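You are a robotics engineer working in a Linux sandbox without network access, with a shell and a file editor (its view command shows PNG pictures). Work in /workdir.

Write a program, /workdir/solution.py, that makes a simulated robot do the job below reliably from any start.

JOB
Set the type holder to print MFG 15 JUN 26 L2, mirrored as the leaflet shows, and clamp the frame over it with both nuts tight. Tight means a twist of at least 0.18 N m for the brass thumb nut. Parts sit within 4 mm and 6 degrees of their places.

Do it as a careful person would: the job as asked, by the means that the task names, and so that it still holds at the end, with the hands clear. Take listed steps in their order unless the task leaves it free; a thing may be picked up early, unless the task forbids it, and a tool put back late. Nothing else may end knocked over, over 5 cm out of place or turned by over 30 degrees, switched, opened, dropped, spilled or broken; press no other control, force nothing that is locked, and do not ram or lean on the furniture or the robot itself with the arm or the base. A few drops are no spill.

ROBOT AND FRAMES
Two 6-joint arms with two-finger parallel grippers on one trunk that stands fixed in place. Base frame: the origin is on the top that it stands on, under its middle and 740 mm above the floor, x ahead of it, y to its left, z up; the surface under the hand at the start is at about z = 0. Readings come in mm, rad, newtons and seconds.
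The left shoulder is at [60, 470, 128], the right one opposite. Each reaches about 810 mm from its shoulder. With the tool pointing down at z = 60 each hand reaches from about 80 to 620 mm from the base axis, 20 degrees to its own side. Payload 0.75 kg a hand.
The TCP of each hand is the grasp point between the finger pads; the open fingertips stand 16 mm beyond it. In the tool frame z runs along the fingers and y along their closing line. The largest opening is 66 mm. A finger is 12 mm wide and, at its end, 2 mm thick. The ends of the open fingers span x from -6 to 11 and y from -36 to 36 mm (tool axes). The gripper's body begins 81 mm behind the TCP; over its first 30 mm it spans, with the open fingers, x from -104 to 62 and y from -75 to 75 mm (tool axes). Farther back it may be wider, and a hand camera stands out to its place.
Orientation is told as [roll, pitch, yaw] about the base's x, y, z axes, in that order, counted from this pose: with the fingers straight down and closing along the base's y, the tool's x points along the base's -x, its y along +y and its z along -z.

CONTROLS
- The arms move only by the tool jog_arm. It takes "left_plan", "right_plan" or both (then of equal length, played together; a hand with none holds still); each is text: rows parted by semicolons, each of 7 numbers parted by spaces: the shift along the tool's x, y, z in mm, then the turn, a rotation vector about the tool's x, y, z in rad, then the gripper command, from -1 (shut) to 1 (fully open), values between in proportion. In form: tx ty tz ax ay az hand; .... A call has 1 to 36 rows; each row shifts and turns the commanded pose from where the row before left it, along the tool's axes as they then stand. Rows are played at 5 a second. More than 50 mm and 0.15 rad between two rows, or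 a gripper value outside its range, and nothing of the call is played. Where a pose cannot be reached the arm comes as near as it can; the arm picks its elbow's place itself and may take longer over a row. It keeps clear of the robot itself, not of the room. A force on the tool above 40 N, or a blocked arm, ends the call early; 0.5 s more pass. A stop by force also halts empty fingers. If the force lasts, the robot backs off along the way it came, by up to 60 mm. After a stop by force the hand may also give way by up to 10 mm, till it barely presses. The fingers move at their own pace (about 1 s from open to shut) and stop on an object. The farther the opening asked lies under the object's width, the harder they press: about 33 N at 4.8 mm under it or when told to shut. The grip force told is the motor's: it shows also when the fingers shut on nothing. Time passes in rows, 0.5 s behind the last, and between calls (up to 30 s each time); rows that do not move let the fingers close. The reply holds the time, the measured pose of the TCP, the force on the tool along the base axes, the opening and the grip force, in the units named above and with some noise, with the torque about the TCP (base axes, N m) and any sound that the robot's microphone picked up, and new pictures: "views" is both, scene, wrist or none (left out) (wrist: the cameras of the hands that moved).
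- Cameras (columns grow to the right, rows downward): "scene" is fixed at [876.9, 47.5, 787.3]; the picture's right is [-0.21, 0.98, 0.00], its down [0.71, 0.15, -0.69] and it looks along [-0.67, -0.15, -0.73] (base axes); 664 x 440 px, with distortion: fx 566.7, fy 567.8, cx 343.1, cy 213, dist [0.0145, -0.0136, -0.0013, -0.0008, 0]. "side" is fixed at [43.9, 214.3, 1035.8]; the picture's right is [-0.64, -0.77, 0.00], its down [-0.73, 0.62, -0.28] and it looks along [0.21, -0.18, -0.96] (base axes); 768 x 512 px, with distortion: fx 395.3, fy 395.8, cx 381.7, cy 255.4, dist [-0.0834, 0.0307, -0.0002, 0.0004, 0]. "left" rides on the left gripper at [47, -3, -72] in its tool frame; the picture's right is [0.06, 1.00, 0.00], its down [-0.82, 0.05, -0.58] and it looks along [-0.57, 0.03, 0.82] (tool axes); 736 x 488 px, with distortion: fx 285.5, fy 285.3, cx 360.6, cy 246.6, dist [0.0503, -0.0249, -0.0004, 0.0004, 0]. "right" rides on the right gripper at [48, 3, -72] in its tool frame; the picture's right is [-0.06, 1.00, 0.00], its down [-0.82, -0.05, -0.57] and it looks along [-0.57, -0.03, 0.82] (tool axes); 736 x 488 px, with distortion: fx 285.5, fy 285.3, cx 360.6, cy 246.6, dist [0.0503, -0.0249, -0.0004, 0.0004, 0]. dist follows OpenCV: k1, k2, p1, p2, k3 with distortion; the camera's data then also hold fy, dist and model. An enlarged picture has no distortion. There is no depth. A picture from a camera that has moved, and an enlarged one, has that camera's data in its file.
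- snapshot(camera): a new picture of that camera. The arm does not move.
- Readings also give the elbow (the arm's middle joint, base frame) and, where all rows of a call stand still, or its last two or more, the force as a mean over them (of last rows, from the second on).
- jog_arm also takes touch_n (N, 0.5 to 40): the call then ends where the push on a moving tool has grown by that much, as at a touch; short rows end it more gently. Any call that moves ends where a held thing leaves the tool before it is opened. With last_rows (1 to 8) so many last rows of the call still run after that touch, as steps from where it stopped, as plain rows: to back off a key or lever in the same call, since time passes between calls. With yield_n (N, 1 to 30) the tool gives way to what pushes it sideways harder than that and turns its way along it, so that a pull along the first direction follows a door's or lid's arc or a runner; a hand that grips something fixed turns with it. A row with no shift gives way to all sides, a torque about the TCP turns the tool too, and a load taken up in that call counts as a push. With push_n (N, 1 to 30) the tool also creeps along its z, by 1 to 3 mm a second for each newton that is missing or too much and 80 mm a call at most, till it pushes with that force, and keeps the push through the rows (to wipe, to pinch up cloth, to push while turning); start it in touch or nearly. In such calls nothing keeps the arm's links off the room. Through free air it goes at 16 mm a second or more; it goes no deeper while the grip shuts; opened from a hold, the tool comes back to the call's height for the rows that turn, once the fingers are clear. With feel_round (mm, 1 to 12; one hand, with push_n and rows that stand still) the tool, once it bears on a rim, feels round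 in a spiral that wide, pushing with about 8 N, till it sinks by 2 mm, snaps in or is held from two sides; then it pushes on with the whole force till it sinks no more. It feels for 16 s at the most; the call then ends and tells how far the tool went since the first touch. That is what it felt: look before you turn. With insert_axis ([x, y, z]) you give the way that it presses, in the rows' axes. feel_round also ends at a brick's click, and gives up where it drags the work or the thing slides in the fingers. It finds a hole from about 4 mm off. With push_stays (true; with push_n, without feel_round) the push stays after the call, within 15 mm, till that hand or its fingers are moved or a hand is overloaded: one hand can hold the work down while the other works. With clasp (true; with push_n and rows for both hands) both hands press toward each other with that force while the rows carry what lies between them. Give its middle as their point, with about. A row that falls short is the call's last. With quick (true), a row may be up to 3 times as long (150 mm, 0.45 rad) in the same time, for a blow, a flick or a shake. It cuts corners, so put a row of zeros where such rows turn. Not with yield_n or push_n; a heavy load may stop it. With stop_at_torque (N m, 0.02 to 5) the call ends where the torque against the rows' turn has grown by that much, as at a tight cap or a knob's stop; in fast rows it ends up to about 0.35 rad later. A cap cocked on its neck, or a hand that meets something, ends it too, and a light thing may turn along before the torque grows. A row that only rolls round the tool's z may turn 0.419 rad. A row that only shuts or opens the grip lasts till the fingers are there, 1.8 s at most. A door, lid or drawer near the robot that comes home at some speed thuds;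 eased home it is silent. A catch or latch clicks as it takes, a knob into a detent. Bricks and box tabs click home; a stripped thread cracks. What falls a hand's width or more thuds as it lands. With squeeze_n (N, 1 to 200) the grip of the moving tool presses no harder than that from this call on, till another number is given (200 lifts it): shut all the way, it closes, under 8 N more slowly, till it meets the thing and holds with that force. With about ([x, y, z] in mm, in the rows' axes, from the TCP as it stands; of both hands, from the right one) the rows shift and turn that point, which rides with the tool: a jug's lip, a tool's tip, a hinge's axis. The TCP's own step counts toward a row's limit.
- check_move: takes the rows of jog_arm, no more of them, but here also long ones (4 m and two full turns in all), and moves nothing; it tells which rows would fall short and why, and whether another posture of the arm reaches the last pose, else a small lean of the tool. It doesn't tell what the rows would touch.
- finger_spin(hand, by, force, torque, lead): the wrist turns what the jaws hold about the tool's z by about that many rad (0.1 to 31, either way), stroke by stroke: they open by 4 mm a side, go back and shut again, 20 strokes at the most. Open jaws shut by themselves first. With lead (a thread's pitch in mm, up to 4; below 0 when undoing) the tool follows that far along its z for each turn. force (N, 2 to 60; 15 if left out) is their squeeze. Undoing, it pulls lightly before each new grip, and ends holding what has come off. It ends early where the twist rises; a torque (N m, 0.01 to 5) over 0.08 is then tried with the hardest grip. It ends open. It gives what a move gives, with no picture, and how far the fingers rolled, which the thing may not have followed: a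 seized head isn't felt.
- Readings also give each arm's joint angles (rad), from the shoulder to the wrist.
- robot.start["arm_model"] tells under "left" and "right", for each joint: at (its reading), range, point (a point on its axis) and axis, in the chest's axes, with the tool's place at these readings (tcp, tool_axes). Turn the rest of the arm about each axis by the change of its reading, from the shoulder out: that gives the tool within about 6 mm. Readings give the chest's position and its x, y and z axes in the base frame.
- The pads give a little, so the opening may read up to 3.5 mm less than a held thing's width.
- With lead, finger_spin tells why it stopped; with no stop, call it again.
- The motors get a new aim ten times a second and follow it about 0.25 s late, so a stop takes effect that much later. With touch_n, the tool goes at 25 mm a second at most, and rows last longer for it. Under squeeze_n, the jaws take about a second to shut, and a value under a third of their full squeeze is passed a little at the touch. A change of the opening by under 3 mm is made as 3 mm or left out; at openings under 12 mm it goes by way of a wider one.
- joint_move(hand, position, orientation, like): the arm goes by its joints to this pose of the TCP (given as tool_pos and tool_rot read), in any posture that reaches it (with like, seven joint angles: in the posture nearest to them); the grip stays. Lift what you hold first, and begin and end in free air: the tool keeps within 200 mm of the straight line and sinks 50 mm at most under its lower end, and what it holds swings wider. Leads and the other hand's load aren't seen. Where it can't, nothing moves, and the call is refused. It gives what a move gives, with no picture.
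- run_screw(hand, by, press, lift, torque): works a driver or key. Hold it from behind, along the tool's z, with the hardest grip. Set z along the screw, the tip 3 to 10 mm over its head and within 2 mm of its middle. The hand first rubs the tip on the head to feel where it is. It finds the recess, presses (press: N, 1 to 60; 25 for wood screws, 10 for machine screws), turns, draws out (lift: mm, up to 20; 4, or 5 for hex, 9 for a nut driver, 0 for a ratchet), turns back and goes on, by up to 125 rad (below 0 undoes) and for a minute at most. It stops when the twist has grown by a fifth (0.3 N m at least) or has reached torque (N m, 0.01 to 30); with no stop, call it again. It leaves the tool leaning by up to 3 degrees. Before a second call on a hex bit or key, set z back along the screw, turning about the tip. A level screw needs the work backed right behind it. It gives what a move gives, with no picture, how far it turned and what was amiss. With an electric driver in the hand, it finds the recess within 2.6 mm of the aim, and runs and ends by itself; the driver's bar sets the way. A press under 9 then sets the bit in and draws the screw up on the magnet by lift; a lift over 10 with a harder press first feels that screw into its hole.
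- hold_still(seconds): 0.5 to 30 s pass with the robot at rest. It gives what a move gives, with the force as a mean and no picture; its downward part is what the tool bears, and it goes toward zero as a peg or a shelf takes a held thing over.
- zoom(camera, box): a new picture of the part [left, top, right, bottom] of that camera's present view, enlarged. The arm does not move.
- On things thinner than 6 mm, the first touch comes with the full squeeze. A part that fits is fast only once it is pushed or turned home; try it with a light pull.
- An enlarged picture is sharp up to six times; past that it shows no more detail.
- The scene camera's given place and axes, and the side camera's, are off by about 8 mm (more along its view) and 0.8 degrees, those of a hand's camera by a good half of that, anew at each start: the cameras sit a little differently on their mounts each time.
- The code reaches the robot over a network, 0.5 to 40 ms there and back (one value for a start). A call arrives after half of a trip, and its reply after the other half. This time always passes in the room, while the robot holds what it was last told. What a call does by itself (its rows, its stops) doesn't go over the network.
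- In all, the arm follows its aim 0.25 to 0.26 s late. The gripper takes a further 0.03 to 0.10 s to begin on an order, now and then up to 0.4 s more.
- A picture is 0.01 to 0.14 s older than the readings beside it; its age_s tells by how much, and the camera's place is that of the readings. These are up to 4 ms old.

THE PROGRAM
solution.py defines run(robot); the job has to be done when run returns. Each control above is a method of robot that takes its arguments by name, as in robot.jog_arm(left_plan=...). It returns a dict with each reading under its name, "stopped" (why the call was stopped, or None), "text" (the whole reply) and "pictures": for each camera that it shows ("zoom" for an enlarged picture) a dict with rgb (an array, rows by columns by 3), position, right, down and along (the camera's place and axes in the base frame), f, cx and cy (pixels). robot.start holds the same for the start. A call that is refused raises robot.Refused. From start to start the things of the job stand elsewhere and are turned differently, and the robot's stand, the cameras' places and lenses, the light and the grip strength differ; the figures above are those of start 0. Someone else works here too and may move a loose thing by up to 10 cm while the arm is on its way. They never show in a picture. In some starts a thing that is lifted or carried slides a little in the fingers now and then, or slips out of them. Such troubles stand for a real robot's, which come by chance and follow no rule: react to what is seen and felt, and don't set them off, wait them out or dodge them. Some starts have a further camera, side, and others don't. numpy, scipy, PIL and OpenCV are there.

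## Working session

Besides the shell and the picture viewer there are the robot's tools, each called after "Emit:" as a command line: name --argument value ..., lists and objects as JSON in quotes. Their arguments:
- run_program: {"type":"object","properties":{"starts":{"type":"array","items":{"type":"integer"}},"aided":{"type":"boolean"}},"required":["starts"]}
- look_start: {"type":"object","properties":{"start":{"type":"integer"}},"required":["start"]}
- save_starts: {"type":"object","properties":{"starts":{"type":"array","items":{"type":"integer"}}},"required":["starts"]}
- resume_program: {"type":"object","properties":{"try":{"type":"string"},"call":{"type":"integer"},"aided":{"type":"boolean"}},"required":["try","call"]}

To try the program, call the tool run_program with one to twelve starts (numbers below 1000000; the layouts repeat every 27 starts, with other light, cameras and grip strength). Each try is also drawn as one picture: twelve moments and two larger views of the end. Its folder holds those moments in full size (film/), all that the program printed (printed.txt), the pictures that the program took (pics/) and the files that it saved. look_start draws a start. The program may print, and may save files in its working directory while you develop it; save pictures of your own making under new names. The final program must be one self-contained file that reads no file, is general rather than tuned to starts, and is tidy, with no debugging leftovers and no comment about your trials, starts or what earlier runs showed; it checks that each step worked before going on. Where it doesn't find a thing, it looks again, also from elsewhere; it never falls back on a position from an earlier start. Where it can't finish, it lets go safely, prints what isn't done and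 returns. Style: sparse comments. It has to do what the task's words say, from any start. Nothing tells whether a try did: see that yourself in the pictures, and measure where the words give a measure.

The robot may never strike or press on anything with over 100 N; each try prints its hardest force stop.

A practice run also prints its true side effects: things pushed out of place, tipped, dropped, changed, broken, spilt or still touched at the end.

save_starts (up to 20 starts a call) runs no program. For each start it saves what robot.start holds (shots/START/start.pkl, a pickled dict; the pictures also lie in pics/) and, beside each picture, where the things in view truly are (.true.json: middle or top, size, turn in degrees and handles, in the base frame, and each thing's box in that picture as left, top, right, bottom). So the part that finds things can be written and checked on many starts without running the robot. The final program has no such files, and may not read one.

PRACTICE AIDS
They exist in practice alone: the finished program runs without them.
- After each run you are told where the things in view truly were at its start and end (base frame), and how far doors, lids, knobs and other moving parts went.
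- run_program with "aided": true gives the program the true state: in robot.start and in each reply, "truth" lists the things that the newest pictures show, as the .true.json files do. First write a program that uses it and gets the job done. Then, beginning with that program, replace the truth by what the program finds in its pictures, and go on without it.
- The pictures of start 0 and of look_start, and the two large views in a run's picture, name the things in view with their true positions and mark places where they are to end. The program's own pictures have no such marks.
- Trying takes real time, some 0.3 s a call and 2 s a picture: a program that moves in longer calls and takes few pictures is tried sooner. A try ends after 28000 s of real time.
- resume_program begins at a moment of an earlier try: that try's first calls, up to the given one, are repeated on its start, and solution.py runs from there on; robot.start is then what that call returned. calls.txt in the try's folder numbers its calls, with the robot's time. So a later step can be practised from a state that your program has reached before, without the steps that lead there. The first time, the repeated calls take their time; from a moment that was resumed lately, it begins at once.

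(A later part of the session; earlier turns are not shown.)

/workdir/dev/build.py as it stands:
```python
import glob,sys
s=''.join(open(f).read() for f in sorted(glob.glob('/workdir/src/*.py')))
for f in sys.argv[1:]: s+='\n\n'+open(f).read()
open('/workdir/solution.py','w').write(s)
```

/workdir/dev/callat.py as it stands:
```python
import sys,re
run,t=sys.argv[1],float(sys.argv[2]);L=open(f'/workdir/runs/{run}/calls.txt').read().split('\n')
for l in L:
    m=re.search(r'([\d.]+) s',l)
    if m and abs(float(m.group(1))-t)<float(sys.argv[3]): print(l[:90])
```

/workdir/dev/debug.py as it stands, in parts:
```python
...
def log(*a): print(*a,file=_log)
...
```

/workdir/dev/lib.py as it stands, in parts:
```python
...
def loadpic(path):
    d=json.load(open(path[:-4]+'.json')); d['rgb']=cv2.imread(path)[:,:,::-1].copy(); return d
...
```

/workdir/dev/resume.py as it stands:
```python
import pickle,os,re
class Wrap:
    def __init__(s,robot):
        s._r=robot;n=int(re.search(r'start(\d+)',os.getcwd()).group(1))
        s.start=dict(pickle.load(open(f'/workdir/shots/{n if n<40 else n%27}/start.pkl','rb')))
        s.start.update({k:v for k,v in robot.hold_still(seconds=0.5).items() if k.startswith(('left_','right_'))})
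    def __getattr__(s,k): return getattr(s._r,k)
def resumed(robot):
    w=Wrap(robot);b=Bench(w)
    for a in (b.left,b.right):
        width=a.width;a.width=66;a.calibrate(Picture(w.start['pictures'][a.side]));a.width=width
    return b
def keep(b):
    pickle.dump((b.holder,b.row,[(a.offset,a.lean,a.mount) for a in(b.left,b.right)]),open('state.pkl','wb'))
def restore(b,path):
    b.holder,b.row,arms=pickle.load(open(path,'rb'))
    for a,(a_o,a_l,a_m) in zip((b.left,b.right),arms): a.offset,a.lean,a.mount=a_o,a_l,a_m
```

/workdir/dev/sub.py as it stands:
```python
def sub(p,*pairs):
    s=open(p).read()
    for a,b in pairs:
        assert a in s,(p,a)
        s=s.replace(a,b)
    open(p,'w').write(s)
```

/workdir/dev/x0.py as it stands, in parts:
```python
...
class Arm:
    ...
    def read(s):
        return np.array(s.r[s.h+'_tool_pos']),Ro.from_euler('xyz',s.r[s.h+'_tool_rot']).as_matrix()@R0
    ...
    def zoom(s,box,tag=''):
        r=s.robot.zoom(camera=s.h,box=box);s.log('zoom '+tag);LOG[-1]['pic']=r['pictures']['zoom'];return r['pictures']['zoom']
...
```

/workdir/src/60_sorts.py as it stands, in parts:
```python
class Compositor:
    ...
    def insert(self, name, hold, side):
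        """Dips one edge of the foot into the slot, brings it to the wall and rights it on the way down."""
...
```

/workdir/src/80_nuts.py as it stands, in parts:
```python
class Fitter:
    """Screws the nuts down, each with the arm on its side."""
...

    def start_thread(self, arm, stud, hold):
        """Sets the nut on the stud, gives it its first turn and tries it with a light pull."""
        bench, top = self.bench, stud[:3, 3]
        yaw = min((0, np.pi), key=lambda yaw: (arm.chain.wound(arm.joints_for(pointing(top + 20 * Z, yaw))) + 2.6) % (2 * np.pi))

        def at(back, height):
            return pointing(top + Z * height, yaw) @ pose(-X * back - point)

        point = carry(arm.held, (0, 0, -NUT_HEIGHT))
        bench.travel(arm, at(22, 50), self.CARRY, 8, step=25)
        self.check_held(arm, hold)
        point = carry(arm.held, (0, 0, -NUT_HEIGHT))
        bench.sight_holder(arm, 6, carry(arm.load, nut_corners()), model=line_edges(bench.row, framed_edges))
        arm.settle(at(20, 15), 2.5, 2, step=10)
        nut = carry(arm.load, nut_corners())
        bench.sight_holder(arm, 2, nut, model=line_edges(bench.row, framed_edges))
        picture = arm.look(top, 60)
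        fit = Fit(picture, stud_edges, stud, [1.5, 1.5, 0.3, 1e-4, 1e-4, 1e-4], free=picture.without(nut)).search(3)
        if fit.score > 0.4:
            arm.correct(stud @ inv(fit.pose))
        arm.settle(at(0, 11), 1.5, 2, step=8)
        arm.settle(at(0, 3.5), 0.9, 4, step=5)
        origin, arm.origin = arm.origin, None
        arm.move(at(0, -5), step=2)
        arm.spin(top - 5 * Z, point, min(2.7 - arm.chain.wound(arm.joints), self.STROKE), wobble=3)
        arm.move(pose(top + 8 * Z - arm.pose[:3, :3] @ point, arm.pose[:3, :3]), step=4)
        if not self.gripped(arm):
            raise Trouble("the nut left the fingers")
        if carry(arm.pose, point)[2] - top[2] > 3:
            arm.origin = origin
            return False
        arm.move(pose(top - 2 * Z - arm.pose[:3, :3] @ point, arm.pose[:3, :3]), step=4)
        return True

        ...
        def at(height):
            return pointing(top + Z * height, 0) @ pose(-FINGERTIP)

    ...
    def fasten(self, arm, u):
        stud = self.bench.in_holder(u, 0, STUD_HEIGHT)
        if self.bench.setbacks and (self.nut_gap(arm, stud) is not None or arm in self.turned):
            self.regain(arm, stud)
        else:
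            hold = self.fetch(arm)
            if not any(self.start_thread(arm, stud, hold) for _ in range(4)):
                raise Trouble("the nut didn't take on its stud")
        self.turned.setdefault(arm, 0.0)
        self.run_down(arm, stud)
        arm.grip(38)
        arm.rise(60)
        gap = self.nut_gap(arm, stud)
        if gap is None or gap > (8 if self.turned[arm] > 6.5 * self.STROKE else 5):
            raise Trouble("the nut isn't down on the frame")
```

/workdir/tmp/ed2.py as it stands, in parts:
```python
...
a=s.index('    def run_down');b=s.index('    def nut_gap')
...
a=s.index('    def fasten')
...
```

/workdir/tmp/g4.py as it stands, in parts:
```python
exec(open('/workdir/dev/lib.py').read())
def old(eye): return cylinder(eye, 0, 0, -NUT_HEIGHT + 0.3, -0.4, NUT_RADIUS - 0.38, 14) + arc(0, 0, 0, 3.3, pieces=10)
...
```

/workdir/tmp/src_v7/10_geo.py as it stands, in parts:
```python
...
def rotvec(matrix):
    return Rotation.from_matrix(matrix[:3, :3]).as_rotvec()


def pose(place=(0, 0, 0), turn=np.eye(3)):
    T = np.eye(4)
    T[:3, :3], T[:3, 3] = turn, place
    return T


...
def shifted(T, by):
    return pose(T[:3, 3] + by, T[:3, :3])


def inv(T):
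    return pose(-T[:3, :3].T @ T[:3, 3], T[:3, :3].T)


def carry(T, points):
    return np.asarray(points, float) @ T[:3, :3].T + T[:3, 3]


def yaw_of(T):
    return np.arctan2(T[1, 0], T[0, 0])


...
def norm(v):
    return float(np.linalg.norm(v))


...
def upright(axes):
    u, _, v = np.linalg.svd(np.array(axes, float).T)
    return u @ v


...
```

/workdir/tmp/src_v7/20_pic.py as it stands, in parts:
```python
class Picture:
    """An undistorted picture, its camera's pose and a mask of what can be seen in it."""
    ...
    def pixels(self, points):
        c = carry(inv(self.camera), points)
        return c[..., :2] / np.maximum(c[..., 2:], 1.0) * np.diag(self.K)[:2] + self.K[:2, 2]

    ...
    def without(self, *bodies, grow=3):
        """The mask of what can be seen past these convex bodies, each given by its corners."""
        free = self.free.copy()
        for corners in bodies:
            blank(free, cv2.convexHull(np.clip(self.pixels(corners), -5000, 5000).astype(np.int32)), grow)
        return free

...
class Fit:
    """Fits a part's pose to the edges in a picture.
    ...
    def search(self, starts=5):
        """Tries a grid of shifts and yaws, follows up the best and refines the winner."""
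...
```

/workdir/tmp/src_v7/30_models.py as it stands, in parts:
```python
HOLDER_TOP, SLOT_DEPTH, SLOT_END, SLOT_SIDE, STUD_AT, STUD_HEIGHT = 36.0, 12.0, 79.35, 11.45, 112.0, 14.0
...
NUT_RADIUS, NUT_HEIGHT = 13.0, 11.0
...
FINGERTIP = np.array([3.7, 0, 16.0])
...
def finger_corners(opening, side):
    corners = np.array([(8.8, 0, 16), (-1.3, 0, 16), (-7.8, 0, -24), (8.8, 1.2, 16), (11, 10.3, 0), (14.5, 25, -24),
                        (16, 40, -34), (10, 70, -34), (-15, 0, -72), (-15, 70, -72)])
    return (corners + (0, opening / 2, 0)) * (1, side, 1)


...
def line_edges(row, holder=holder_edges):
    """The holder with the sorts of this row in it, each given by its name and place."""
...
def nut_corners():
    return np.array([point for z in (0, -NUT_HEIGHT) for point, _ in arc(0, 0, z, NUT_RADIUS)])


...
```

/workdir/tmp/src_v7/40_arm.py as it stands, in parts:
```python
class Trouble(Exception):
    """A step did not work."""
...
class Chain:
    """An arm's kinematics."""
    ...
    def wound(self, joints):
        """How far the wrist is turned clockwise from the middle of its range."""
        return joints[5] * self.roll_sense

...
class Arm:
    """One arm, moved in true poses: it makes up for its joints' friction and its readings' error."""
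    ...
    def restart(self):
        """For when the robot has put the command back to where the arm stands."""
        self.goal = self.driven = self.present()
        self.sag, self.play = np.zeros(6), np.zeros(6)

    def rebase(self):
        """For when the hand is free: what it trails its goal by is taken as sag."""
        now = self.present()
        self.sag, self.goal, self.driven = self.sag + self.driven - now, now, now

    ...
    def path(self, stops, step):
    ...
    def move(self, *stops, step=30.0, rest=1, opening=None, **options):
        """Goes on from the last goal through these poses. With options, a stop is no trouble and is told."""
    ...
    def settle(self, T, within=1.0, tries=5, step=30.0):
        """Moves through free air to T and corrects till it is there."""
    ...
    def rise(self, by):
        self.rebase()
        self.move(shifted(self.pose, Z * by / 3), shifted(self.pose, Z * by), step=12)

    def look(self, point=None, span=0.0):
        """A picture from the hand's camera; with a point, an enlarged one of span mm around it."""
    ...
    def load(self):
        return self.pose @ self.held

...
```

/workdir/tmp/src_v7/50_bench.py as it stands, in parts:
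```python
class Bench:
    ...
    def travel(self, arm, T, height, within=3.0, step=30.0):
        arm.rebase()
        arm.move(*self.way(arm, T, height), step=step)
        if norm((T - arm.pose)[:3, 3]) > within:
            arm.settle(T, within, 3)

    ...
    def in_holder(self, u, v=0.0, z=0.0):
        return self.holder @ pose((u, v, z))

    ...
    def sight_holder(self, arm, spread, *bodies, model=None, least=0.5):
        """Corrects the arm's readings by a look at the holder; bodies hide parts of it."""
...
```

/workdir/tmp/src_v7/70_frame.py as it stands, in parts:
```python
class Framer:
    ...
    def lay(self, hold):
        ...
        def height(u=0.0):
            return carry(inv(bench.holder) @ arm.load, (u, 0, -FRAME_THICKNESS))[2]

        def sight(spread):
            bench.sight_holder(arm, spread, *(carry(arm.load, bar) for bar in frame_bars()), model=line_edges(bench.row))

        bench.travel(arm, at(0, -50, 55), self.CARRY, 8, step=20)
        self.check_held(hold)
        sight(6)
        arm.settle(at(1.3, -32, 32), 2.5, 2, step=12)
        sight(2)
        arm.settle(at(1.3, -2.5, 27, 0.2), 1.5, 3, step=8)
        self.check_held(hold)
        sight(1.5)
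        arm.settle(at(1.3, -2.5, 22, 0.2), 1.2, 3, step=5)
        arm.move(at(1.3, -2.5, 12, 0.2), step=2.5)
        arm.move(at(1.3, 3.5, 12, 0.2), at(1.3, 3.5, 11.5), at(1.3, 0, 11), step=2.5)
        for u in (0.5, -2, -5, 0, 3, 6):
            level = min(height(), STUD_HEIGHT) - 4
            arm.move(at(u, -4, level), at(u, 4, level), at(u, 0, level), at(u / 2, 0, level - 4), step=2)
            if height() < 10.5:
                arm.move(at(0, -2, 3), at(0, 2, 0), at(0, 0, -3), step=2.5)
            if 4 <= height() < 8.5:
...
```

View /workdir/tmp/a.png

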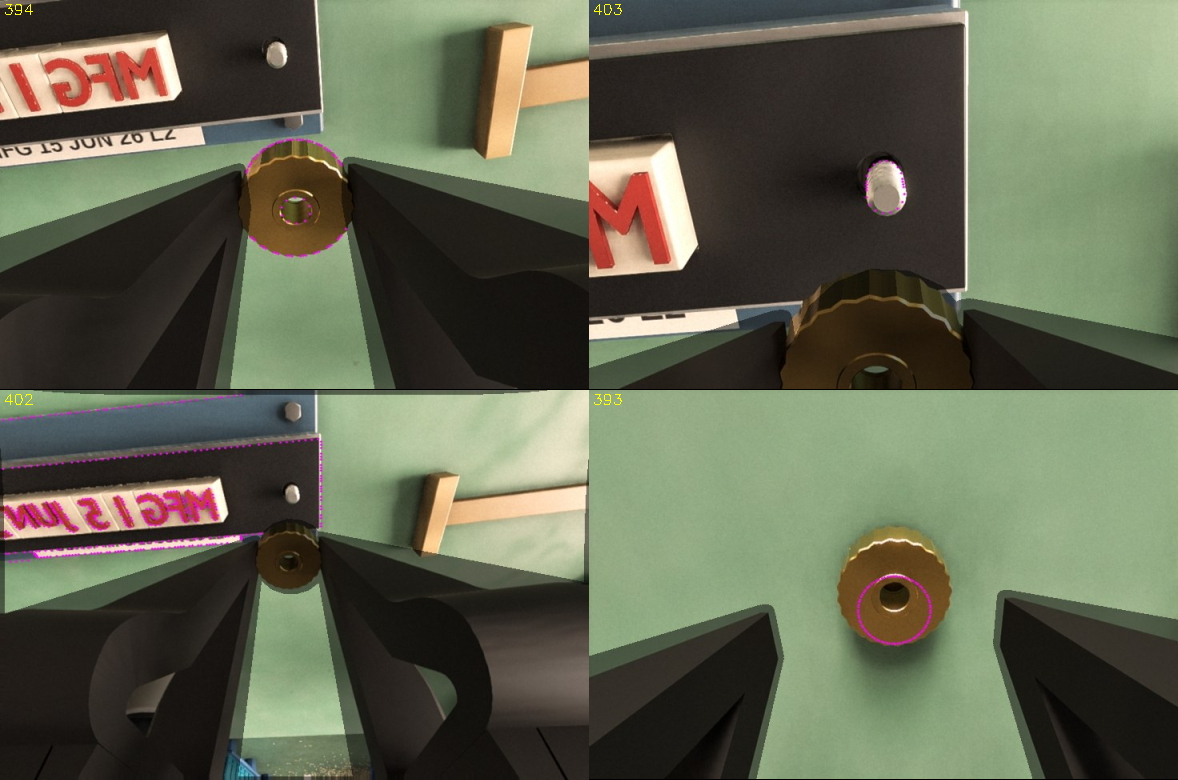

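```bash
cd /workdir && python3 dev/callat.py 074_start148 427 1.5; cat > dev/t9.py <<'EOF'
def tr(arm):
    t=arm.robot.snapshot(camera=arm.side)['truth']
    if isinstance(t,dict): t=[x for v in t.values() if isinstance(v,list) for x in v]
    return [x for x in t if 'nut' in x['name'] and x['centre'][2]>30]
def run(robot):
    b=resumed(robot);arm=b.right;arm.opening=0;arm.restart()
    print(tr(arm));arm.look(carry(arm.pose,FINGERTIP),70)
    for c in ('scene','side'):
        if c in robot.start.get('pictures',{}) or c=='scene':
            p=Picture(robot.snapshot(camera=c)['pictures'][c]);q=p.pixels(np.array([235,-162,50.]))
            robot.zoom(camera=c,box=[int(q[0]-55),int(q[1]-37),int(q[0]+55),int(q[1]+37)])
    for d in ((0,0,3),(0,3,0),(0,-3,0),(0,-3,0),(0,3,0)):
        arm.rebase();arm.move(shifted(arm.pose,np.array(d,float)),step=2);print(arm.reading[:3,3],tr(arm)[0]['centre'])
EOF
python3 dev/build.py dev/resume.py dev/t9.py dev/debug.py; awk '/^## fasten/{n++} n==1' runs/074_start148/log.txt | grep -E " r (spin<start|start_thread)" | cut -c1-120 | head -12; grep -E " r (spin<start|start_thread)" runs/074_start148/log.txt | tail -7 | cut -c1-120
```

```text
351 427.4 s jog_arm
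427 r start_thread<<genexpr> at[ 234.1 -162.9   69.1] miss[-0.3  1.3  5.1][0.7 0.2 0.7] F[-0.5  1.7 14. ] w24.6 g28 
435 r spin<start_thread at[ 237.5 -163.3   69.2] miss[1.4 2.  5.2][ 0.9 -0.3  0.4] F[5.9 5.7 2.3] w24.3 g28 
437 r start_thread<<genexpr> at[ 234.5 -165.    76.6] miss[-1.5  0.6 -0.4][-0.1  0.4  0.3] F[-1.2  0.3 -4.8] w24.3 g28 
455 r start_thread<<genexpr> at[ 235.9 -164.4   68.2] miss[ 1.3 -0.2  4.4][ 0.2 -0.3  0. ] F[-2.1 -2.1 10.6] w24.3 g28 
463 r spin<start_thread at[ 239.3 -165.    68.6] miss[3.2 0.2 4.8][ 0.7 -0.4 -0.5] F[3.1 2.5 2.6] w24.3 g28 
465 r start_thread<<genexpr> at[ 234.5 -165.7   75.1] miss[-1.5 -0.3 -1.7][-0.2  0.4 -0.2] F[ 0.9  0.3 -5.5] w24.3 g28 
483 r start_thread<<genexpr> at[ 235.6 -164.4   67.4] miss[ 1.1 -0.2  3.9][-0.  -0.2  0. ] F[ 0.1 -0.2 13.4] w24.3 g28 
490 r spin<start_thread at[ 239.3 -163.9   67.8] miss[3.2 1.4 4.3][ 0.8 -0.5 -0.5] F[4.9 5.2 4.9] w24.3 g28 
492 r start_thread<<genexpr> at[ 234.9 -165.7   74.4] miss[-1.  -0.1 -2.1][-0.4  0.   0.1] F[ 1.3  0.2 -5.2] w24.3 g28 
512 r start_thread<<genexpr> at[ 236.2 -162.6   67.7] miss[1.8 1.7 5.2][ 0.2 -0.6  0.2] F[-1.5 -2.3 12.4] w24.3 g28 
520 r spin<start_thread at[ 239.8 -163.1   67.7] miss[3.7 2.3 5.2][ 0.9 -0.7 -0.2] F[3.2 2.1 2.8] w24.3 g28 
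522 r start_thread<<genexpr> at[ 236.6 -164.4   75.1] miss[ 0.7  1.3 -0.4][-0.2 -0.2  0.2] F[ 0.9  0.4 -5.8] w24.3 g28 
1378 r start_thread<<genexpr> at[ 234.6 -163.5   70. ] miss[0.2 0.7 5.6][ 0.4 -0.5 -0.2] F[ 1.6  1.8 12.1] w24.0 g28 
1385 r spin<start_thread at[ 238.6 -164.7   70. ] miss[2.5 0.7 5.6][ 0.7 -0.5 -0.1] F[3.2 3.2 3.2] w24.0 g28 
1387 r start_thread<<genexpr> at[ 234.7 -166.2   76.2] miss[-1.2 -0.6 -1.2][-0.4  0.  -0.3] F[-0.3 -1.3 -7.1] w24.0 g28 
1405 r start_thread<<genexpr> at[ 233.1 -165.9   67.9] miss[-1.3 -1.7  1.2][-0.5 -0.   0.1] F[-0.4 -0.4  8.6] w24.0 g28 
1413 r spin<start_thread at[ 234.9 -167.6   66.7] miss[-1.3 -2.2 -0. ][-0.4  0.2  0.3] F[2.5 3.  1.2] w24.0 g28 
1415 r start_thread<<genexpr> at[ 235.2 -168.3   70.1] miss[-1.1 -3.  -9.6][-0.7  0.1 -0.3] F[  1.4  -0.2 -19. ] w24.0 g
1416 r start_thread<<genexpr> at[ 235.3 -168.3   70.5] miss[-1.  -3.3  0.8][-0.2 -0.1 -0.1] F[-2.1 -6.2  7.4] w24.0 g28 
```

Emit:
resume_program --try "074_start148" --call 351 --aided true

```text
start 148: the program ran to its end; ended at 435 s after 15 calls; force stops 0; side effects: wj type nut1 is still touched; picture: runs/075_start148/film.png
truly, at the start (base frame, mm): mfg type middle [269.0, 305.0, 19.0], turned -74.0 degrees; figure one type middle [178.0, 218.0, 19.0], turned -74.0 degrees; figure five type middle [248.0, 178.0, 19.0], turned -74.0 degrees; june type middle [199.0, 345.0, 19.0], turned -74.0 degrees; figure two type middle [145.0, 329.0, 19.0], turned -74.0 degrees; figure six type middle [301.0, 194.0, 19.0], turned -74.0 degrees; letter l type middle [215.0, 289.0, 19.0], turned -74.0 degrees; figure two type middle [285.0, 249.0, 19.0], turned -74.0 degrees; clamp frame middle [207.0, -344.0, 17.0], turned -87.0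 degrees; brass thumb nut middle [314.0, -436.0, 6.0], turned 171.0 degrees; brass thumb nut middle [321.0, -183.0, 6.0], turned -36.0 degrees; sealed box carton middle [550.0, -490.0, 65.0], turned -86.0 degrees; frame rest middle [207.0, -344.0, 7.0], turned -87.0 degrees; figure three type middle [252.0, 361.0, 19.0], turned -74.0 degrees; july type middle [231.0, 234.0, 19.0], turned -74.0 degrees; type case middle [223.0, 261.0, 6.0], turned -74.0 degrees
truly, at the end (base frame, mm): mfg type middle [235.0, -111.0, 39.0], turned -90.0 degrees; figure one type middle [235.0, -86.0, 39.0], turned -90.0 degrees; figure five type middle [235.0, -72.0, 39.0], turned -90.0 degrees; june type middle [235.0, -47.0, 39.0], turned -90.0 degrees; figure two type middle [235.0, -22.0, 39.0], turned -90.0 degrees; figure six type middle [235.0, -8.0, 39.0], turned -90.0 degrees; letter l type middle [235.0, 6.0, 39.0], turned -90.0 degrees; figure two type middle [235.0, 20.0, 39.0], turned -90.0 degrees; clamp frame middle [235.0, -49.0, 39.0], turned -90.0 degrees; brass thumb nut middle [235.0, -162.0, 53.0], turned -102.0 degrees; brass thumb nut middle [321.0, -183.0, 6.0], turned -36.0 degrees; frame rest middle [208.0, -344.0, 7.0], turned -87.0 degrees; figure three type middle [252.0, 361.0, 19.0], turned -74.0 degrees; july type middle [231.0, 233.0, 19.0], turned -74.0 degrees; figure seven type middle [161.0, 273.0, 19.0], turned -74.0 degrees; type case middle [223.0, 261.0, 6.0], turned -74.0 degrees
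[{'name': 'brass thumb nut', 'centre': [237.0, -159.0, 57.0], 'size': [26.0, 26.0, 11.0], 'yaw': -98.0, 'tilt': 0, 'foot_top_z': [51.0, 62.0]}]
[ 234.5 -151.6   68.7] [237.0, -159.0, 57.0]
[ 234.6 -152.1   68.3] [237.0, -160.0, 57.0]
[ 234.4 -152.1   68.4] [237.0, -160.0, 57.0]
[ 233.2 -154.8   67.1] [236.0, -162.0, 55.0]
[ 232.9 -154.3   64.4] [235.0, -162.0, 53.0]
```

```bash
cd /workdir && ls runs/075_start148/pics | grep png | tr '\n' ' '; sed -n 1,30p dev/lib.py; cat > tmp/q.py <<'EOF'
import sys,pickle,glob
sys.path.insert(0,'dev')
from lib import *
holder,row,arms=pickle.load(open('runs/074_start148/state8.pkl','rb'))
print(holder[:3,3],np.degrees(yaw_of(holder)),arms[1][0],np.degrees(rotvec(arms[1][1])))
np.set_printoptions(precision=1,suppress=True)
st=pickle.load(open('shots/13/start.pkl','rb'))
for f in sorted(glob.glob('runs/075_start148/pics/*_right.png')):
    p=loadpic(f)
    off,lean,mount=arms[1]
    chain=Chain(st['arm_model']['right'],pose(st['chest position'],upright(st['chest axes'])))
    tm=inv(chain.tool)@Picture(st['pictures']['right']).told
    reading=p.told@inv(tm);T=pose(reading[:3,3]+off,lean@reading[:3,:3]);p.camera=T@mount
    p.free=p.without(*(carry(T,finger_corners(24.6,s)) for s in (-1,1)),grow=3)
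    g=pose(carry(T,(6,0,8)))
    n=Fit(p,partial(nut_edges,rim=False),g,[3,3,3,0.02,0.02,1e-4]).search(3)
    h=Fit(p,line_edges(row,framed_edges),holder,[5,5,5,0.02,0.02,0.02],carry(inv(holder),T[:3,3]),p.without(carry(n.pose,nut_corners()))).search()
    print(f[-14:],round(n.score,2),round(h.score,2),h.count,'nut',(holder@inv(h.pose)@n.pose)[:3,3]-holder[:3,3]+(235,-50,36),'corr',(holder@inv(h.pose)@T)[:3,3]-reading[:3,3],'in hand',(inv(T)@n.pose)[:3,3])
EOF
python3 tmp/q.py
```

```text
394_right.png 395_zoom.png 396_scene.png 397_zoom.png 399_right.png 401_right.png 403_right.png 405_right.png 407_right.png import glob,pickle,json,sys,time
for _f in sorted(glob.glob('/workdir/src/*.py')): exec(compile(open(_f).read(),_f,'exec'))
np.set_printoptions(precision=2,suppress=True,linewidth=200)
def loadpic(path):
    d=json.load(open(path[:-4]+'.json')); d['rgb']=cv2.imread(path)[:,:,::-1].copy(); return d
def readpose(r,h): return pose(r[h+'_tool_pos'],Rotation.from_euler('xyz',r[h+'_tool_rot']).as_matrix()@FINGERS_DOWN)
def overlay(pic,items,im=None,col=(0,0,255)):
    if im is None:
        im=pic.rgb[:,:,::-1].copy()
    for model,T in items:
        for e in np.array(model(carry(inv(T),pic.eye)),float):
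            P=carry(T,e[0]+(e[1]-e[0])*np.linspace(0,1,8)[:,None]);P=P[carry(inv(pic.camera),P)[:,2]>5]
            if len(P)>1: cv2.polylines(im,[np.round(np.clip(pic.pixels(P),-3000,3000)*16).astype(np.int32)],False,col,1,cv2.LINE_AA,4)
    return im
def tile(ims,cols,sc=1,out='/workdir/tmp/a.png',labels=None):
    ims=[cv2.resize(i,None,fx=sc,fy=sc,interpolation=cv2.INTER_AREA if sc<1 else cv2.INTER_CUBIC) for i in ims]
    H=max(i.shape[0] for i in ims);W=max(i.shape[1] for i in ims);rows=(len(ims)+cols-1)//cols
    c=np.zeros((rows*H,cols*W,3),np.uint8)
    for k,i in enumerate(ims):
        i=np.ascontiguousarray(i)
        if labels: cv2.putText(i,str(labels[k]),(3,14),0,0.45,(0,255,255),1)
        c[k//cols*H:k//cols*H+i.shape[0],k%cols*W:k%cols*W+i.shape[1]]=i
    cv2.imwrite(out,c)
[233.86 -52.12  36.  ] -89.02501496025484 [  4.17 -10.31  -0.  ] [-0.29  3.56 -0.44]Traceback (most recent call last):
  File "/workdir/tmp/q.py", line 13, in <module>
    reading=p.told@inv(tm);T=pose(reading[:3,3]+off,lean@reading[:3,:3]);p.camera=T@mount
            ^^^^^^
AttributeError: 'dict' object has no attribute 'told'
```

```bash
cd /workdir && sed -i 's/p=loadpic(f)/p=Picture(loadpic(f))/' tmp/q.py && sed -i "s#shots/13/start.pkl#shots/13/start.pkl#" tmp/q.py && python3 tmp/q.py
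```

```text
[233.86 -52.12  36.  ] -89.02501496025484 [  4.17 -10.31  -0.  ] [-0.29  3.56 -0.44]
/394_right.png 0.82 0.83 339 nut [ 237.7 -159.6   63.1] corr [  0.6 -11.7   1.6] in hand [ 1.4 -0.3  7.1]
/399_right.png 0.82 0.84 338 nut [ 238.  -160.    63.1] corr [  0.7 -11.6   1.6] in hand [ 1.4 -0.3  7.1]
/401_right.png 0.83 0.88 348 nut [ 237.6 -159.9   61.7] corr [  0.3 -11.4   0.5] in hand [ 1.3 -0.1  7.3]
/403_right.png 0.84 0.84 337 nut [ 237.9 -160.4   62.9] corr [  0.8 -11.9   1.5] in hand [ 1.3 -0.3  7.2]
/405_right.png 0.81 0.9 361 nut [ 236.7 -162.3   60.5] corr [  0.4 -11.2   0.2] in hand [ 1.4 -0.2  7. ]
/407_right.png 0.83 0.83 320 nut [ 235.8 -162.9   58.2] corr [  0.6 -11.8   1.1] in hand [ 0.7 -0.1  7.7]
```

```bash
cd /workdir && python3 - <<'EOF'
import re,glob,numpy as np
for side in (0,1):
    D=[]
    for r in sorted(glob.glob('/workdir/runs/0[567][467]_start*')):
        try: t=open(r+'/log.txt').read().split('## fasten')[1:]
        except: continue
        for s in t:
            if s.lstrip().startswith('-')==bool(side):
                m=re.search(r'fit\d+ start_thread\S* s([\d.]+) n\d+ d\[([^]]*)\]',s)
                if m: D.append([float(m.group(1))]+[float(x) for x in m.group(2).split()[:2]])
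    D=np.array(D);print(side,len(D),D.mean(0).round(2),D.std(0).round(2),abs(D).max(0))
EOF
python3 - <<'EOF'
import sys
sys.path.insert(0,'/workdir/dev')
from sub import sub
sub('/workdir/src/80_nuts.py',
('def start_thread(self, arm, stud, hold):','def start_thread(self, arm, stud, hold, wobble):'),
('''        point = carry(arm.held, (0, 0, -NUT_HEIGHT))
        bench.travel(arm, at(22, 50)''','''        def sight(spread):
            bench.sight_holder(arm, spread, carry(arm.load, nut_corners()), model=line_edges(bench.row, framed_edges))

        point = carry(arm.held, (0, 0, -NUT_HEIGHT))
        bench.travel(arm, at(22, 50)'''),
('''        bench.sight_holder(arm, 6, carry(arm.load, nut_corners()), model=line_edges(bench.row, framed_edges))
''','''        sight(6)
'''),
('''        nut = carry(arm.load, nut_corners())
        bench.sight_holder(arm, 2, nut, model=line_edges(bench.row, framed_edges))
        picture = arm.look(top, 60)
        fit = Fit(picture, stud_edges, stud, [1.5, 1.5, 0.3, 1e-4, 1e-4, 1e-4], free=picture.without(nut)).search(3)
''','''        sight(2)
        picture = arm.look(top, 60)
        picture.free = picture.without(carry(arm.load, nut_corners()))
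        fit = Fit(picture, stud_edges, stud, [1.5, 1.5, 0.3, 1e-4, 1e-4, 1e-4]).search(3)
'''),
('''        arm.settle(at(0, 3.5), 0.9, 4, step=5)
        origin, arm.origin = arm.origin, None
''','''        arm.settle(at(0, 3.5), 0.9, 4, step=5)
        for _ in range(3):
            sight(1.5)
            if norm((arm.pose - at(0, 3.5))[:2, 3]) < 1.3:
                break
            arm.settle(at(0, 3.5), 0.9, 3, step=5)
        origin, arm.origin = arm.origin, None
'''),
('self.STROKE), wobble=3)','self.STROKE), wobble)'),
('any(self.start_thread(arm, stud, hold) for _ in range(4))','any(self.start_thread(arm, stud, hold, wobble) for wobble in (3, 4.5, 3, 6))'))
EOF
cat > dev/t10.py <<'EOF'
import glob
def tr(arm):
    t=arm.robot.snapshot(camera=arm.side)['truth']
    if isinstance(t,dict): t=[x for v in t.values() if isinstance(v,list) for x in v]
    return min([x for x in t if 'nut' in x['name']],key=lambda x:norm(np.array(x['centre'])-arm.pose[:3,3]))['centre']
_sp=Arm.spin
def run(robot):
    n=int(re.search(r'start(\d+)',os.getcwd()).group(1))
    b=resumed(robot);restore(b,sorted(glob.glob(f'/workdir/runs/0[67][47]_start{n}/state8.pkl'))[0]);f=Fitter(b)
    arm=max((b.left,b.right),key=lambda a:20<a.width<28);arm.opening=0;arm.opened=44;arm.restart()
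    hold=f.hold(0);arm.held=inv(hold);stud=b.in_holder(STUD_AT*(1 if arm is b.right else -1),0,STUD_HEIGHT);out=[]
    def spin(self,place,point,angle,wobble=0,**k):
        out.append(f"{tr(arm)} bel{(carry(arm.pose,point)-stud[:3,3])}");raise Trouble('x')
    Arm.spin=spin
    for k in range(8):
        try: f.start_thread(arm,stud,hold,3)
        except Trouble as e:
            if str(e)!='x': out.append(str(e))
        arm.rise(40)
    print(*out,sep='\n')
EOF
python3 dev/build.py dev/resume.py dev/t10.py dev/debug.py; python3 dev/callat.py 074_start148 417 1.0; grep -m3 "travel<start_thread" runs/067_start139/log.txt | cut -c1-60;  grep "travel<start_thread" runs/067_start140/log.txt | cut -c1-60
```

```text
0 42 [ 0.61  0.15 -0.15] [0.06 0.3  0.18] [0.77 1.3  0.5 ]
1 35 [0.67 0.02 0.32] [0.09 0.56 0.38] [0.83 2.5  1.  ]
339 417.1 s jog_arm
340 417.1 s zoom
341 417.3 s snapshot
396 r travel<start_thread at[ 260.1 -160.   118.2] miss[-0. 
425 r travel<start_thread at[ 261.7 -158.7  119.4] miss[ 0.7
455 r travel<start_thread at[ 262.1 -159.   117.2] miss[ 1. 
412 r travel<start_thread at[ 260.4 -158.8  119.1] miss[-3.1
702 l travel<start_thread at[308.4  62.9 121.6] miss[-1.8 -1
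728 l travel<start_thread at[309.9  63.8 120.8] miss[-0.2 -0
```

Emit:
resume_program --try "074_start148" --call 339 --aided true

```text
start 148: the program ran to its end; ended at 444 s after 25 calls; force stops 0; side effects: wj type nut1 is still touched; picture: runs/076_start148/film.png
truly, at the start (base frame, mm): mfg type middle [269.0, 305.0, 19.0], turned -74.0 degrees; figure one type middle [178.0, 218.0, 19.0], turned -74.0 degrees; figure five type middle [248.0, 178.0, 19.0], turned -74.0 degrees; june type middle [199.0, 345.0, 19.0], turned -74.0 degrees; figure two type middle [145.0, 329.0, 19.0], turned -74.0 degrees; figure six type middle [301.0, 194.0, 19.0], turned -74.0 degrees; letter l type middle [215.0, 289.0, 19.0], turned -74.0 degrees; figure two type middle [285.0, 249.0, 19.0], turned -74.0 degrees; clamp frame middle [207.0, -344.0, 17.0], turned -87.0 degrees; brass thumb nut middle [314.0, -436.0, 6.0], turned 171.0 degrees; brass thumb nut middle [321.0, -183.0, 6.0], turned -36.0 degrees; sealed box carton middle [550.0, -490.0, 65.0], turned -86.0 degrees; frame rest middle [207.0, -344.0, 7.0], turned -87.0 degrees; figure three type middle [252.0, 361.0, 19.0], turned -74.0 degrees; july type middle [231.0, 234.0, 19.0], turned -74.0 degrees; type case middle [223.0, 261.0, 6.0], turned -74.0 degrees
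truly, at the end (base frame, mm): mfg type middle [235.0, -111.0, 39.0], turned -90.0 degrees; figure one type middle [235.0, -86.0, 39.0], turned -90.0 degrees; figure five type middle [235.0, -72.0, 39.0], turned -90.0 degrees; june type middle [235.0, -47.0, 39.0], turned -90.0 degrees; figure two type middle [235.0, -22.0, 39.0], turned -90.0 degrees; figure six type middle [235.0, -8.0, 39.0], turned -90.0 degrees; letter l type middle [235.0, 6.0, 39.0], turned -90.0 degrees; figure two type middle [235.0, 20.0, 39.0], turned -90.0 degrees; clamp frame middle [235.0, -49.0, 39.0], turned -90.0 degrees; brass thumb nut middle [214.0, -161.0, 101.0], turned -99.0 degrees; brass thumb nut middle [321.0, -183.0, 6.0], turned -36.0 degrees; exp type middle [194.0, 162.0, 19.0], turned -74.0 degrees; frame rest middle [208.0, -344.0, 7.0], turned -87.0 degrees; july type middle [231.0, 233.0, 19.0], turned -74.0 degrees; type case middle [223.0, 261.0, 6.0], turned -74.0 degrees; figure seven type middle [161.0, 273.0, 19.0], turned -74.0 degrees
the nut isn't seen in the fingers
the nut isn't seen in the fingers
the nut isn't seen in the fingers
the nut isn't seen in the fingers
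the nut isn't seen in the fingers
the nut isn't seen in the fingers
the nut isn't seen in the fingers
the nut isn't seen in the fingers
```

```bash
cd /workdir && python3 dev/callat.py 067_start139 396 0.7; python3 dev/callat.py 067_start140 702 0.7
```

```text
320 395.9 s jog_arm
321 395.9 s zoom
322 396.2 s snapshot
516 701.5 s jog_arm
517 701.5 s zoom
518 701.8 s snapshot
```

```bash
cd /workdir && head -5 runs/076_start148/log.txt | cut -c1-180; ls runs/076_start148/ov | head -3; python3 - <<'EOF'
import sys;sys.path.insert(0,'dev')
from lib import *
for p in ('shots/13/pics/000_right.png','runs/074_start148/pics/000_right.png'):
    try: d=loadpic(p);print({k:d[k] for k in d if k in('f','cx','cy')},d['rgb'].shape)
    except Exception as e: print(e)
EOF
```

```text
422 l travel<start_thread at[259.3  61.8 113.8] miss[ 1.7  1.9 -4.7][ 1.1 -0.3 -0.4] F[-4.8  8.8 -1.1] w0.0 g22 
!! the nut isn't seen in the fingers
   held [0. 0. 0.] [0. 0. 0.]
424 l rise<run at[259.6  60.5 152. ] miss[ 1.7 -1.4 -1.9][ 0.  -0.   0.6] F[ 1.3  0.6 -4.3] w0.0 g22 
425 l travel<start_thread at[256.1  59.2 121.2] miss[-1.5 -0.7  2.7][-0.2  0.2 -0.1] F[ 0.1 -1.9  3.3] w0.0 g22 
{'f': 285.5, 'cx': 360.6, 'cy': 246.6} (488, 736, 3)
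{'f': 285.5, 'cx': 360.6, 'cy': 246.6} (488, 736, 3)
```

```bash
cd /workdir && sed -i "s/key=lambda a:20<a.width<28/key=lambda a:a.reply[a.side+'_finger_force']/" dev/t10.py && python3 dev/build.py dev/resume.py dev/t10.py dev/debug.py
```

```text
(no output)
```

Emit:
resume_program --try "074_start148" --call 339 --aided true

```text
start 148: the program ran to its end; ended at 538 s after 138 calls; force stops 0; side effects: wj type nut1 is still touched; picture: runs/077_start148/film.png
truly, at the start (base frame, mm): mfg type middle [269.0, 305.0, 19.0], turned -74.0 degrees; figure one type middle [178.0, 218.0, 19.0], turned -74.0 degrees; figure five type middle [248.0, 178.0, 19.0], turned -74.0 degrees; june type middle [199.0, 345.0, 19.0], turned -74.0 degrees; figure two type middle [145.0, 329.0, 19.0], turned -74.0 degrees; figure six type middle [301.0, 194.0, 19.0], turned -74.0 degrees; letter l type middle [215.0, 289.0, 19.0], turned -74.0 degrees; figure two type middle [285.0, 249.0, 19.0], turned -74.0 degrees; clamp frame middle [207.0, -344.0, 17.0], turned -87.0 degrees; brass thumb nut middle [314.0, -436.0, 6.0], turned 171.0 degrees; brass thumb nut middle [321.0, -183.0, 6.0], turned -36.0 degrees; sealed box carton middle [550.0, -490.0, 65.0], turned -86.0 degrees; frame rest middle [207.0, -344.0, 7.0], turned -87.0 degrees; figure three type middle [252.0, 361.0, 19.0], turned -74.0 degrees; july type middle [231.0, 234.0, 19.0], turned -74.0 degrees; type case middle [223.0, 261.0, 6.0], turned -74.0 degrees
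truly, at the end (base frame, mm): mfg type middle [235.0, -111.0, 39.0], turned -90.0 degrees; figure one type middle [235.0, -86.0, 39.0], turned -90.0 degrees; figure five type middle [235.0, -72.0, 39.0], turned -90.0 degrees; june type middle [235.0, -47.0, 39.0], turned -90.0 degrees; figure two type middle [235.0, -22.0, 39.0], turned -90.0 degrees; figure six type middle [235.0, -8.0, 39.0], turned -90.0 degrees; letter l type middle [235.0, 6.0, 39.0], turned -90.0 degrees; figure two type middle [235.0, 20.0, 39.0], turned -90.0 degrees; clamp frame middle [235.0, -49.0, 39.0], turned -90.0 degrees; brass thumb nut middle [236.0, -161.0, 88.0], turned -103.0 degrees; brass thumb nut middle [321.0, -183.0, 6.0], turned -36.0 degrees; frame rest middle [208.0, -344.0, 7.0], turned -87.0 degrees; figure three type middle [252.0, 361.0, 19.0], turned -74.0 degrees; july type middle [231.0, 233.0, 19.0], turned -74.0 degrees; figure seven type middle [161.0, 273.0, 19.0], turned -74.0 degrees; type case middle [223.0, 261.0, 6.0], turned -74.0 degrees
[237.0, -159.0, 57.0] bel[0.5 0.4 0.8]
[238.0, -160.0, 57.0] bel[ 1.2 -0.2  0.8]
[238.0, -158.0, 57.0] bel[0.7 1.5 1.2]
[237.0, -159.0, 57.0] bel[ 0.5  1.3 -0.4]
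[238.0, -159.0, 57.0] bel[0.9 0.9 1.3]
[238.0, -161.0, 57.0] bel[ 1.3 -0.  -0. ]
[238.0, -158.0, 57.0] bel[1.3 1.3 1.3]
[238.0, -159.0, 57.0] bel[1.1 0.4 1.3]
```

Emit:
resume_program --try "067_start140" --call 516 --aided true

```text
start 140: the program ran to its end; ended at 869 s after 199 calls; force stops 0; side effects: wj type nut1 is still touched; picture: runs/078_start140/film.png
truly, at the start (base frame, mm): mfg type middle [212.0, 273.0, 19.0], turned -60.0 degrees; figure one type middle [144.0, 167.0, 19.0], turned -60.0 degrees; figure five type middle [222.0, 145.0, 19.0], turned -60.0 degrees; june type middle [134.0, 295.0, 19.0], turned -60.0 degrees; figure two type middle [86.0, 267.0, 19.0], turned -60.0 degrees; figure six type middle [270.0, 173.0, 19.0], turned -60.0 degrees; letter l type middle [163.0, 245.0, 19.0], turned -60.0 degrees; figure two type middle [241.0, 223.0, 19.0], turned -60.0 degrees; clamp frame middle [402.0, -375.0, 17.0], turned -78.0 degrees; brass thumb nut middle [399.0, -24.0, 6.0], turned -3.0 degrees; brass thumb nut middle [167.0, -397.0, 6.0], turned 172.0 degrees; july type middle [193.0, 195.0, 19.0], turned -60.0 degrees; exp type middle [173.0, 117.0, 19.0], turned -60.0 degrees; type case middle [178.0, 220.0, 6.0], turned -60.0 degrees; figure seven type middle [115.0, 217.0, 19.0], turned -60.0 degrees; figure three type middle [183.0, 323.0, 19.0], turned -60.0 degrees
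truly, at the end (base frame, mm): mfg type middle [285.0, -111.0, 39.0], turned -90.0 degrees; figure one type middle [285.0, -86.0, 39.0], turned -90.0 degrees; figure five type middle [285.0, -72.0, 39.0], turned -90.0 degrees; june type middle [285.0, -47.0, 39.0], turned -90.0 degrees; figure two type middle [285.0, 20.0, 39.0], turned -90.0 degrees; figure six type middle [285.0, -8.0, 39.0], turned -90.0 degrees; letter l type middle [285.0, 6.0, 39.0], turned -90.0 degrees; figure two type middle [285.0, -22.0, 39.0], turned -90.0 degrees; clamp frame middle [285.0, -51.0, 39.0], turned -90.0 degrees; brass thumb nut middle [284.0, 62.0, 89.0], turned -3.0 degrees; brass thumb nut middle [285.0, -162.0, 47.0], turned -164.0 degrees; exp type middle [173.0, 117.0, 19.0], turned -60.0 degrees; july type middle [193.0, 195.0, 19.0], turned -60.0 degrees; type case middle [178.0, 220.0, 6.0], turned -60.0 degrees; figure seven type middle [115.0, 217.0, 19.0], turned -60.0 degrees; frame rest middle [402.0, -375.0, 7.0], turned -78.0 degrees
[283.0, 60.0, 57.0] bel[ 0.4 -0.3  1.4]
[283.0, 60.0, 57.0] bel[ 0.4 -0.4  1.5]
[284.0, 59.0, 57.0] bel[ 1.  -0.9  1.2]
[283.0, 58.0, 57.0] bel[-0.2 -2.2  2.4]
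[282.0, 58.0, 57.0] bel[-1.7 -2.1  1.5]
[285.0, 62.0, 53.0] bel[ 1.9  1.8 -2.8]
[285.0, 62.0, 53.0] bel[ 1.5  1.8 -2.8]
[285.0, 62.0, 53.0] bel[ 1.9  1.6 -2.7]
```

```bash
cd /workdir && python3 - <<'EOF'
import sys
sys.path.insert(0,'/workdir/dev')
from sub import sub
sub('dev/t10.py',
('''        out.append(f"{tr(arm)} bel{(carry(arm.pose,point)-stud[:3,3])}");raise Trouble('x')
''','''        def bel(): return carry(arm.pose,point)-stud[:3,3]
        def tru(): return np.array(tr(arm))-(round(stud[0,3]/50+0.3)*50-15,round(stud[1,3]/2)*0+TY,55.5)
        def see(): b.sight_holder(arm,3,carry(arm.load,nut_corners()),model=line_edges(b.row,framed_edges));return bel()
        s=f"press true{tru()} bel{bel()} seen{see()}"
        arm.move(shifted(arm.pose,Z*9),step=3);s+=f" | up true{tru()} bel{bel()} seen{see()}"
        arm.rebase();arm.move(shifted(arm.pose,-Z*4),step=3);s+=f" | down true{tru()} bel{bel()} seen{see()}"
        out.append(s);raise Trouble('x')
'''),
('range(8)','range(3)'),
("out=[]","out=[];TY={148:-162,140:62}[n]"))
EOF
python3 dev/build.py dev/resume.py dev/t10.py dev/debug.py
```

```text
(no output)
```

Emit:
resume_program --try "074_start148" --call 339 --aided true

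```text
start 148: the program ran to its end; ended at 483 s after 84 calls; force stops 0; side effects: wj type nut1 is still touched; picture: runs/079_start148/film.png
truly, at the start (base frame, mm): mfg type middle [269.0, 305.0, 19.0], turned -74.0 degrees; figure one type middle [178.0, 218.0, 19.0], turned -74.0 degrees; figure five type middle [248.0, 178.0, 19.0], turned -74.0 degrees; june type middle [199.0, 345.0, 19.0], turned -74.0 degrees; figure two type middle [145.0, 329.0, 19.0], turned -74.0 degrees; figure six type middle [301.0, 194.0, 19.0], turned -74.0 degrees; letter l type middle [215.0, 289.0, 19.0], turned -74.0 degrees; figure two type middle [285.0, 249.0, 19.0], turned -74.0 degrees; clamp frame middle [207.0, -344.0, 17.0], turned -87.0 degrees; brass thumb nut middle [314.0, -436.0, 6.0], turned 171.0 degrees; brass thumb nut middle [321.0, -183.0, 6.0], turned -36.0 degrees; sealed box carton middle [550.0, -490.0, 65.0], turned -86.0 degrees; frame rest middle [207.0, -344.0, 7.0], turned -87.0 degrees; figure three type middle [252.0, 361.0, 19.0], turned -74.0 degrees; july type middle [231.0, 234.0, 19.0], turned -74.0 degrees; type case middle [223.0, 261.0, 6.0], turned -74.0 degrees
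truly, at the end (base frame, mm): mfg type middle [235.0, -111.0, 39.0], turned -90.0 degrees; figure one type middle [235.0, -86.0, 39.0], turned -90.0 degrees; figure five type middle [235.0, -72.0, 39.0], turned -90.0 degrees; june type middle [235.0, -47.0, 39.0], turned -90.0 degrees; figure two type middle [235.0, -22.0, 39.0], turned -90.0 degrees; figure six type middle [235.0, -8.0, 39.0], turned -90.0 degrees; letter l type middle [235.0, 6.0, 39.0], turned -90.0 degrees; figure two type middle [235.0, 20.0, 39.0], turned -90.0 degrees; clamp frame middle [235.0, -49.0, 39.0], turned -90.0 degrees; brass thumb nut middle [235.0, -157.0, 100.0], turned -99.0 degrees; brass thumb nut middle [321.0, -183.0, 6.0], turned -36.0 degrees; frame rest middle [208.0, -344.0, 7.0], turned -87.0 degrees; figure three type middle [252.0, 361.0, 19.0], turned -74.0 degrees; july type middle [231.0, 233.0, 19.0], turned -74.0 degrees; figure seven type middle [161.0, 273.0, 19.0], turned -74.0 degrees; type case middle [223.0, 261.0, 6.0], turned -74.0 degrees
press true[3.  3.  1.5] bel[1.1 1.  0.8] seen[ 1.5  2.5 -0.2] | up true[3.  4.  8.5] bel[1.4 2.2 7. ] seen[1.6 3.1 8.5] | down true[3.  5.  7.5] bel[2.  3.5 7.4] seen[2.3 4.4 7.5]
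press true[2.  3.  1.5] bel[ 0.3  1.7 -0.1] seen[0.8 2.8 0. ] | up true[3.  4.  8.5] bel[0.8 2.9 7.4] seen[1.3 3.4 8.8] | down true[3.  6.  7.5] bel[0.7 3.4 7.3] seen[1.5 4.9 7.3]
press true[2.  4.  1.5] bel[-0.2  0.7  0.4] seen[0.7 2.8 1.5] | up true[1.  5.  9.5] bel[-0.7  3.   9.1] seen[-0.7  4.8  8.1] | down true[1.  5.  6.5] bel[-1.   3.7  5.9] seen[-0.4  4.4  6.9]
```

Emit:
resume_program --try "067_start140" --call 516 --aided true

```text
start 140: the program ran to its end; ended at 772 s after 89 calls; force stops 0; side effects: wj type nut1 is still touched; picture: runs/080_start140/film.png
truly, at the start (base frame, mm): mfg type middle [212.0, 273.0, 19.0], turned -60.0 degrees; figure one type middle [144.0, 167.0, 19.0], turned -60.0 degrees; figure five type middle [222.0, 145.0, 19.0], turned -60.0 degrees; june type middle [134.0, 295.0, 19.0], turned -60.0 degrees; figure two type middle [86.0, 267.0, 19.0], turned -60.0 degrees; figure six type middle [270.0, 173.0, 19.0], turned -60.0 degrees; letter l type middle [163.0, 245.0, 19.0], turned -60.0 degrees; figure two type middle [241.0, 223.0, 19.0], turned -60.0 degrees; clamp frame middle [402.0, -375.0, 17.0], turned -78.0 degrees; brass thumb nut middle [399.0, -24.0, 6.0], turned -3.0 degrees; brass thumb nut middle [167.0, -397.0, 6.0], turned 172.0 degrees; july type middle [193.0, 195.0, 19.0], turned -60.0 degrees; exp type middle [173.0, 117.0, 19.0], turned -60.0 degrees; type case middle [178.0, 220.0, 6.0], turned -60.0 degrees; figure seven type middle [115.0, 217.0, 19.0], turned -60.0 degrees; figure three type middle [183.0, 323.0, 19.0], turned -60.0 degrees
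truly, at the end (base frame, mm): mfg type middle [285.0, -111.0, 39.0], turned -90.0 degrees; figure one type middle [285.0, -86.0, 39.0], turned -90.0 degrees; figure five type middle [285.0, -72.0, 39.0], turned -90.0 degrees; june type middle [285.0, -47.0, 39.0], turned -90.0 degrees; figure two type middle [285.0, 20.0, 39.0], turned -90.0 degrees; figure six type middle [285.0, -8.0, 39.0], turned -90.0 degrees; letter l type middle [285.0, 6.0, 39.0], turned -90.0 degrees; figure two type middle [285.0, -22.0, 39.0], turned -90.0 degrees; clamp frame middle [285.0, -51.0, 39.0], turned -90.0 degrees; brass thumb nut middle [284.0, 59.0, 100.0], turned -1.0 degrees; brass thumb nut middle [285.0, -162.0, 47.0], turned -164.0 degrees; exp type middle [173.0, 117.0, 19.0], turned -60.0 degrees; july type middle [193.0, 195.0, 19.0], turned -60.0 degrees; type case middle [178.0, 220.0, 6.0], turned -60.0 degrees; figure seven type middle [115.0, 217.0, 19.0], turned -60.0 degrees; frame rest middle [402.0, -375.0, 7.0], turned -78.0 degrees
press true[-4.  -2.   1.5] bel[-2.1 -0.1  1. ] seen[-3.3 -1.7  1.3] | up true[-7.  -2.   7.5] bel[-5.1 -0.2  7.3] seen[-6.3 -2.   7.5] | down true[-7.  -3.   6.5] bel[-4.7 -2.   6.1] seen[-6.  -3.2  6.4]
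press true[-2.  -2.   1.5] bel[ 0.1 -0.7  1.5] seen[-1.1 -2.2  1.6] | up true[-3.  -3.   9.5] bel[-1.4 -1.2  9.9] seen[-3.2 -2.4 11.4] | down true[-3.  -4.   7.5] bel[-1.8 -1.7  8.6] seen[-2.3 -3.6  7.7]
press true[ 0.  -2.   1.5] bel[ 2.1 -0.6  1.6] seen[ 0.9 -2.2  1.5] | up true[ 0.  -3.   8.5] bel[ 1.6 -1.5  8.3] seen[ 0.4 -3.   8.7] | down true[ 0.  -5.   7.5] bel[ 2.4 -3.7  7.7] seen[ 0.7 -4.5  9. ]
```

```bash
cd /workdir && python3 - <<'EOF'
import sys
sys.path.insert(0,'/workdir/dev')
from sub import sub
sub('/workdir/src/80_nuts.py',
('''        for _ in range(3):
            sight(1.5)
            if norm((arm.pose - at(0, 3.5))[:2, 3]) < 1.3:
                break
            arm.settle(at(0, 3.5), 0.9, 3, step=5)
''',''),
('''        arm.move(at(0, -5), step=2)
''','''        arm.move(at(0, -5), step=2)
        sight(2)
'''))
EOF
cat > dev/t11.py <<'EOF'
import glob
def run(robot):
    n=int(re.search(r'start(\d+)',os.getcwd()).group(1))
    b=resumed(robot);restore(b,sorted(glob.glob(f'/workdir/runs/0[67][47]_start{n}/state8.pkl'))[0]);f=Fitter(b)
    arm=max((b.left,b.right),key=lambda a:a.reply[a.side+'_finger_force']);arm.opening=0;arm.opened=44;arm.restart()
    hold=f.hold(0);arm.held=inv(hold);stud=b.in_holder(STUD_AT*(1 if arm is b.right else -1),0,STUD_HEIGHT)
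    for wobble in (3,4.5,6):
        out=[]
        for k in range(6):
            try:
                ok=f.start_thread(arm,stud,hold,wobble);out.append(int(ok))
                if ok:
                    point=carry(arm.held,(0,0,-NUT_HEIGHT))
                    arm.spin(stud[:3,3]+Z*2,point,max(-5.0,-2.85-arm.chain.wound(arm.joints)));arm.rise(30)
            except Trouble as e: out.append(str(e)[:30])
        print(wobble,out)
EOF
python3 dev/build.py dev/resume.py dev/t11.py dev/debug.py
```

```text
(no output)
```

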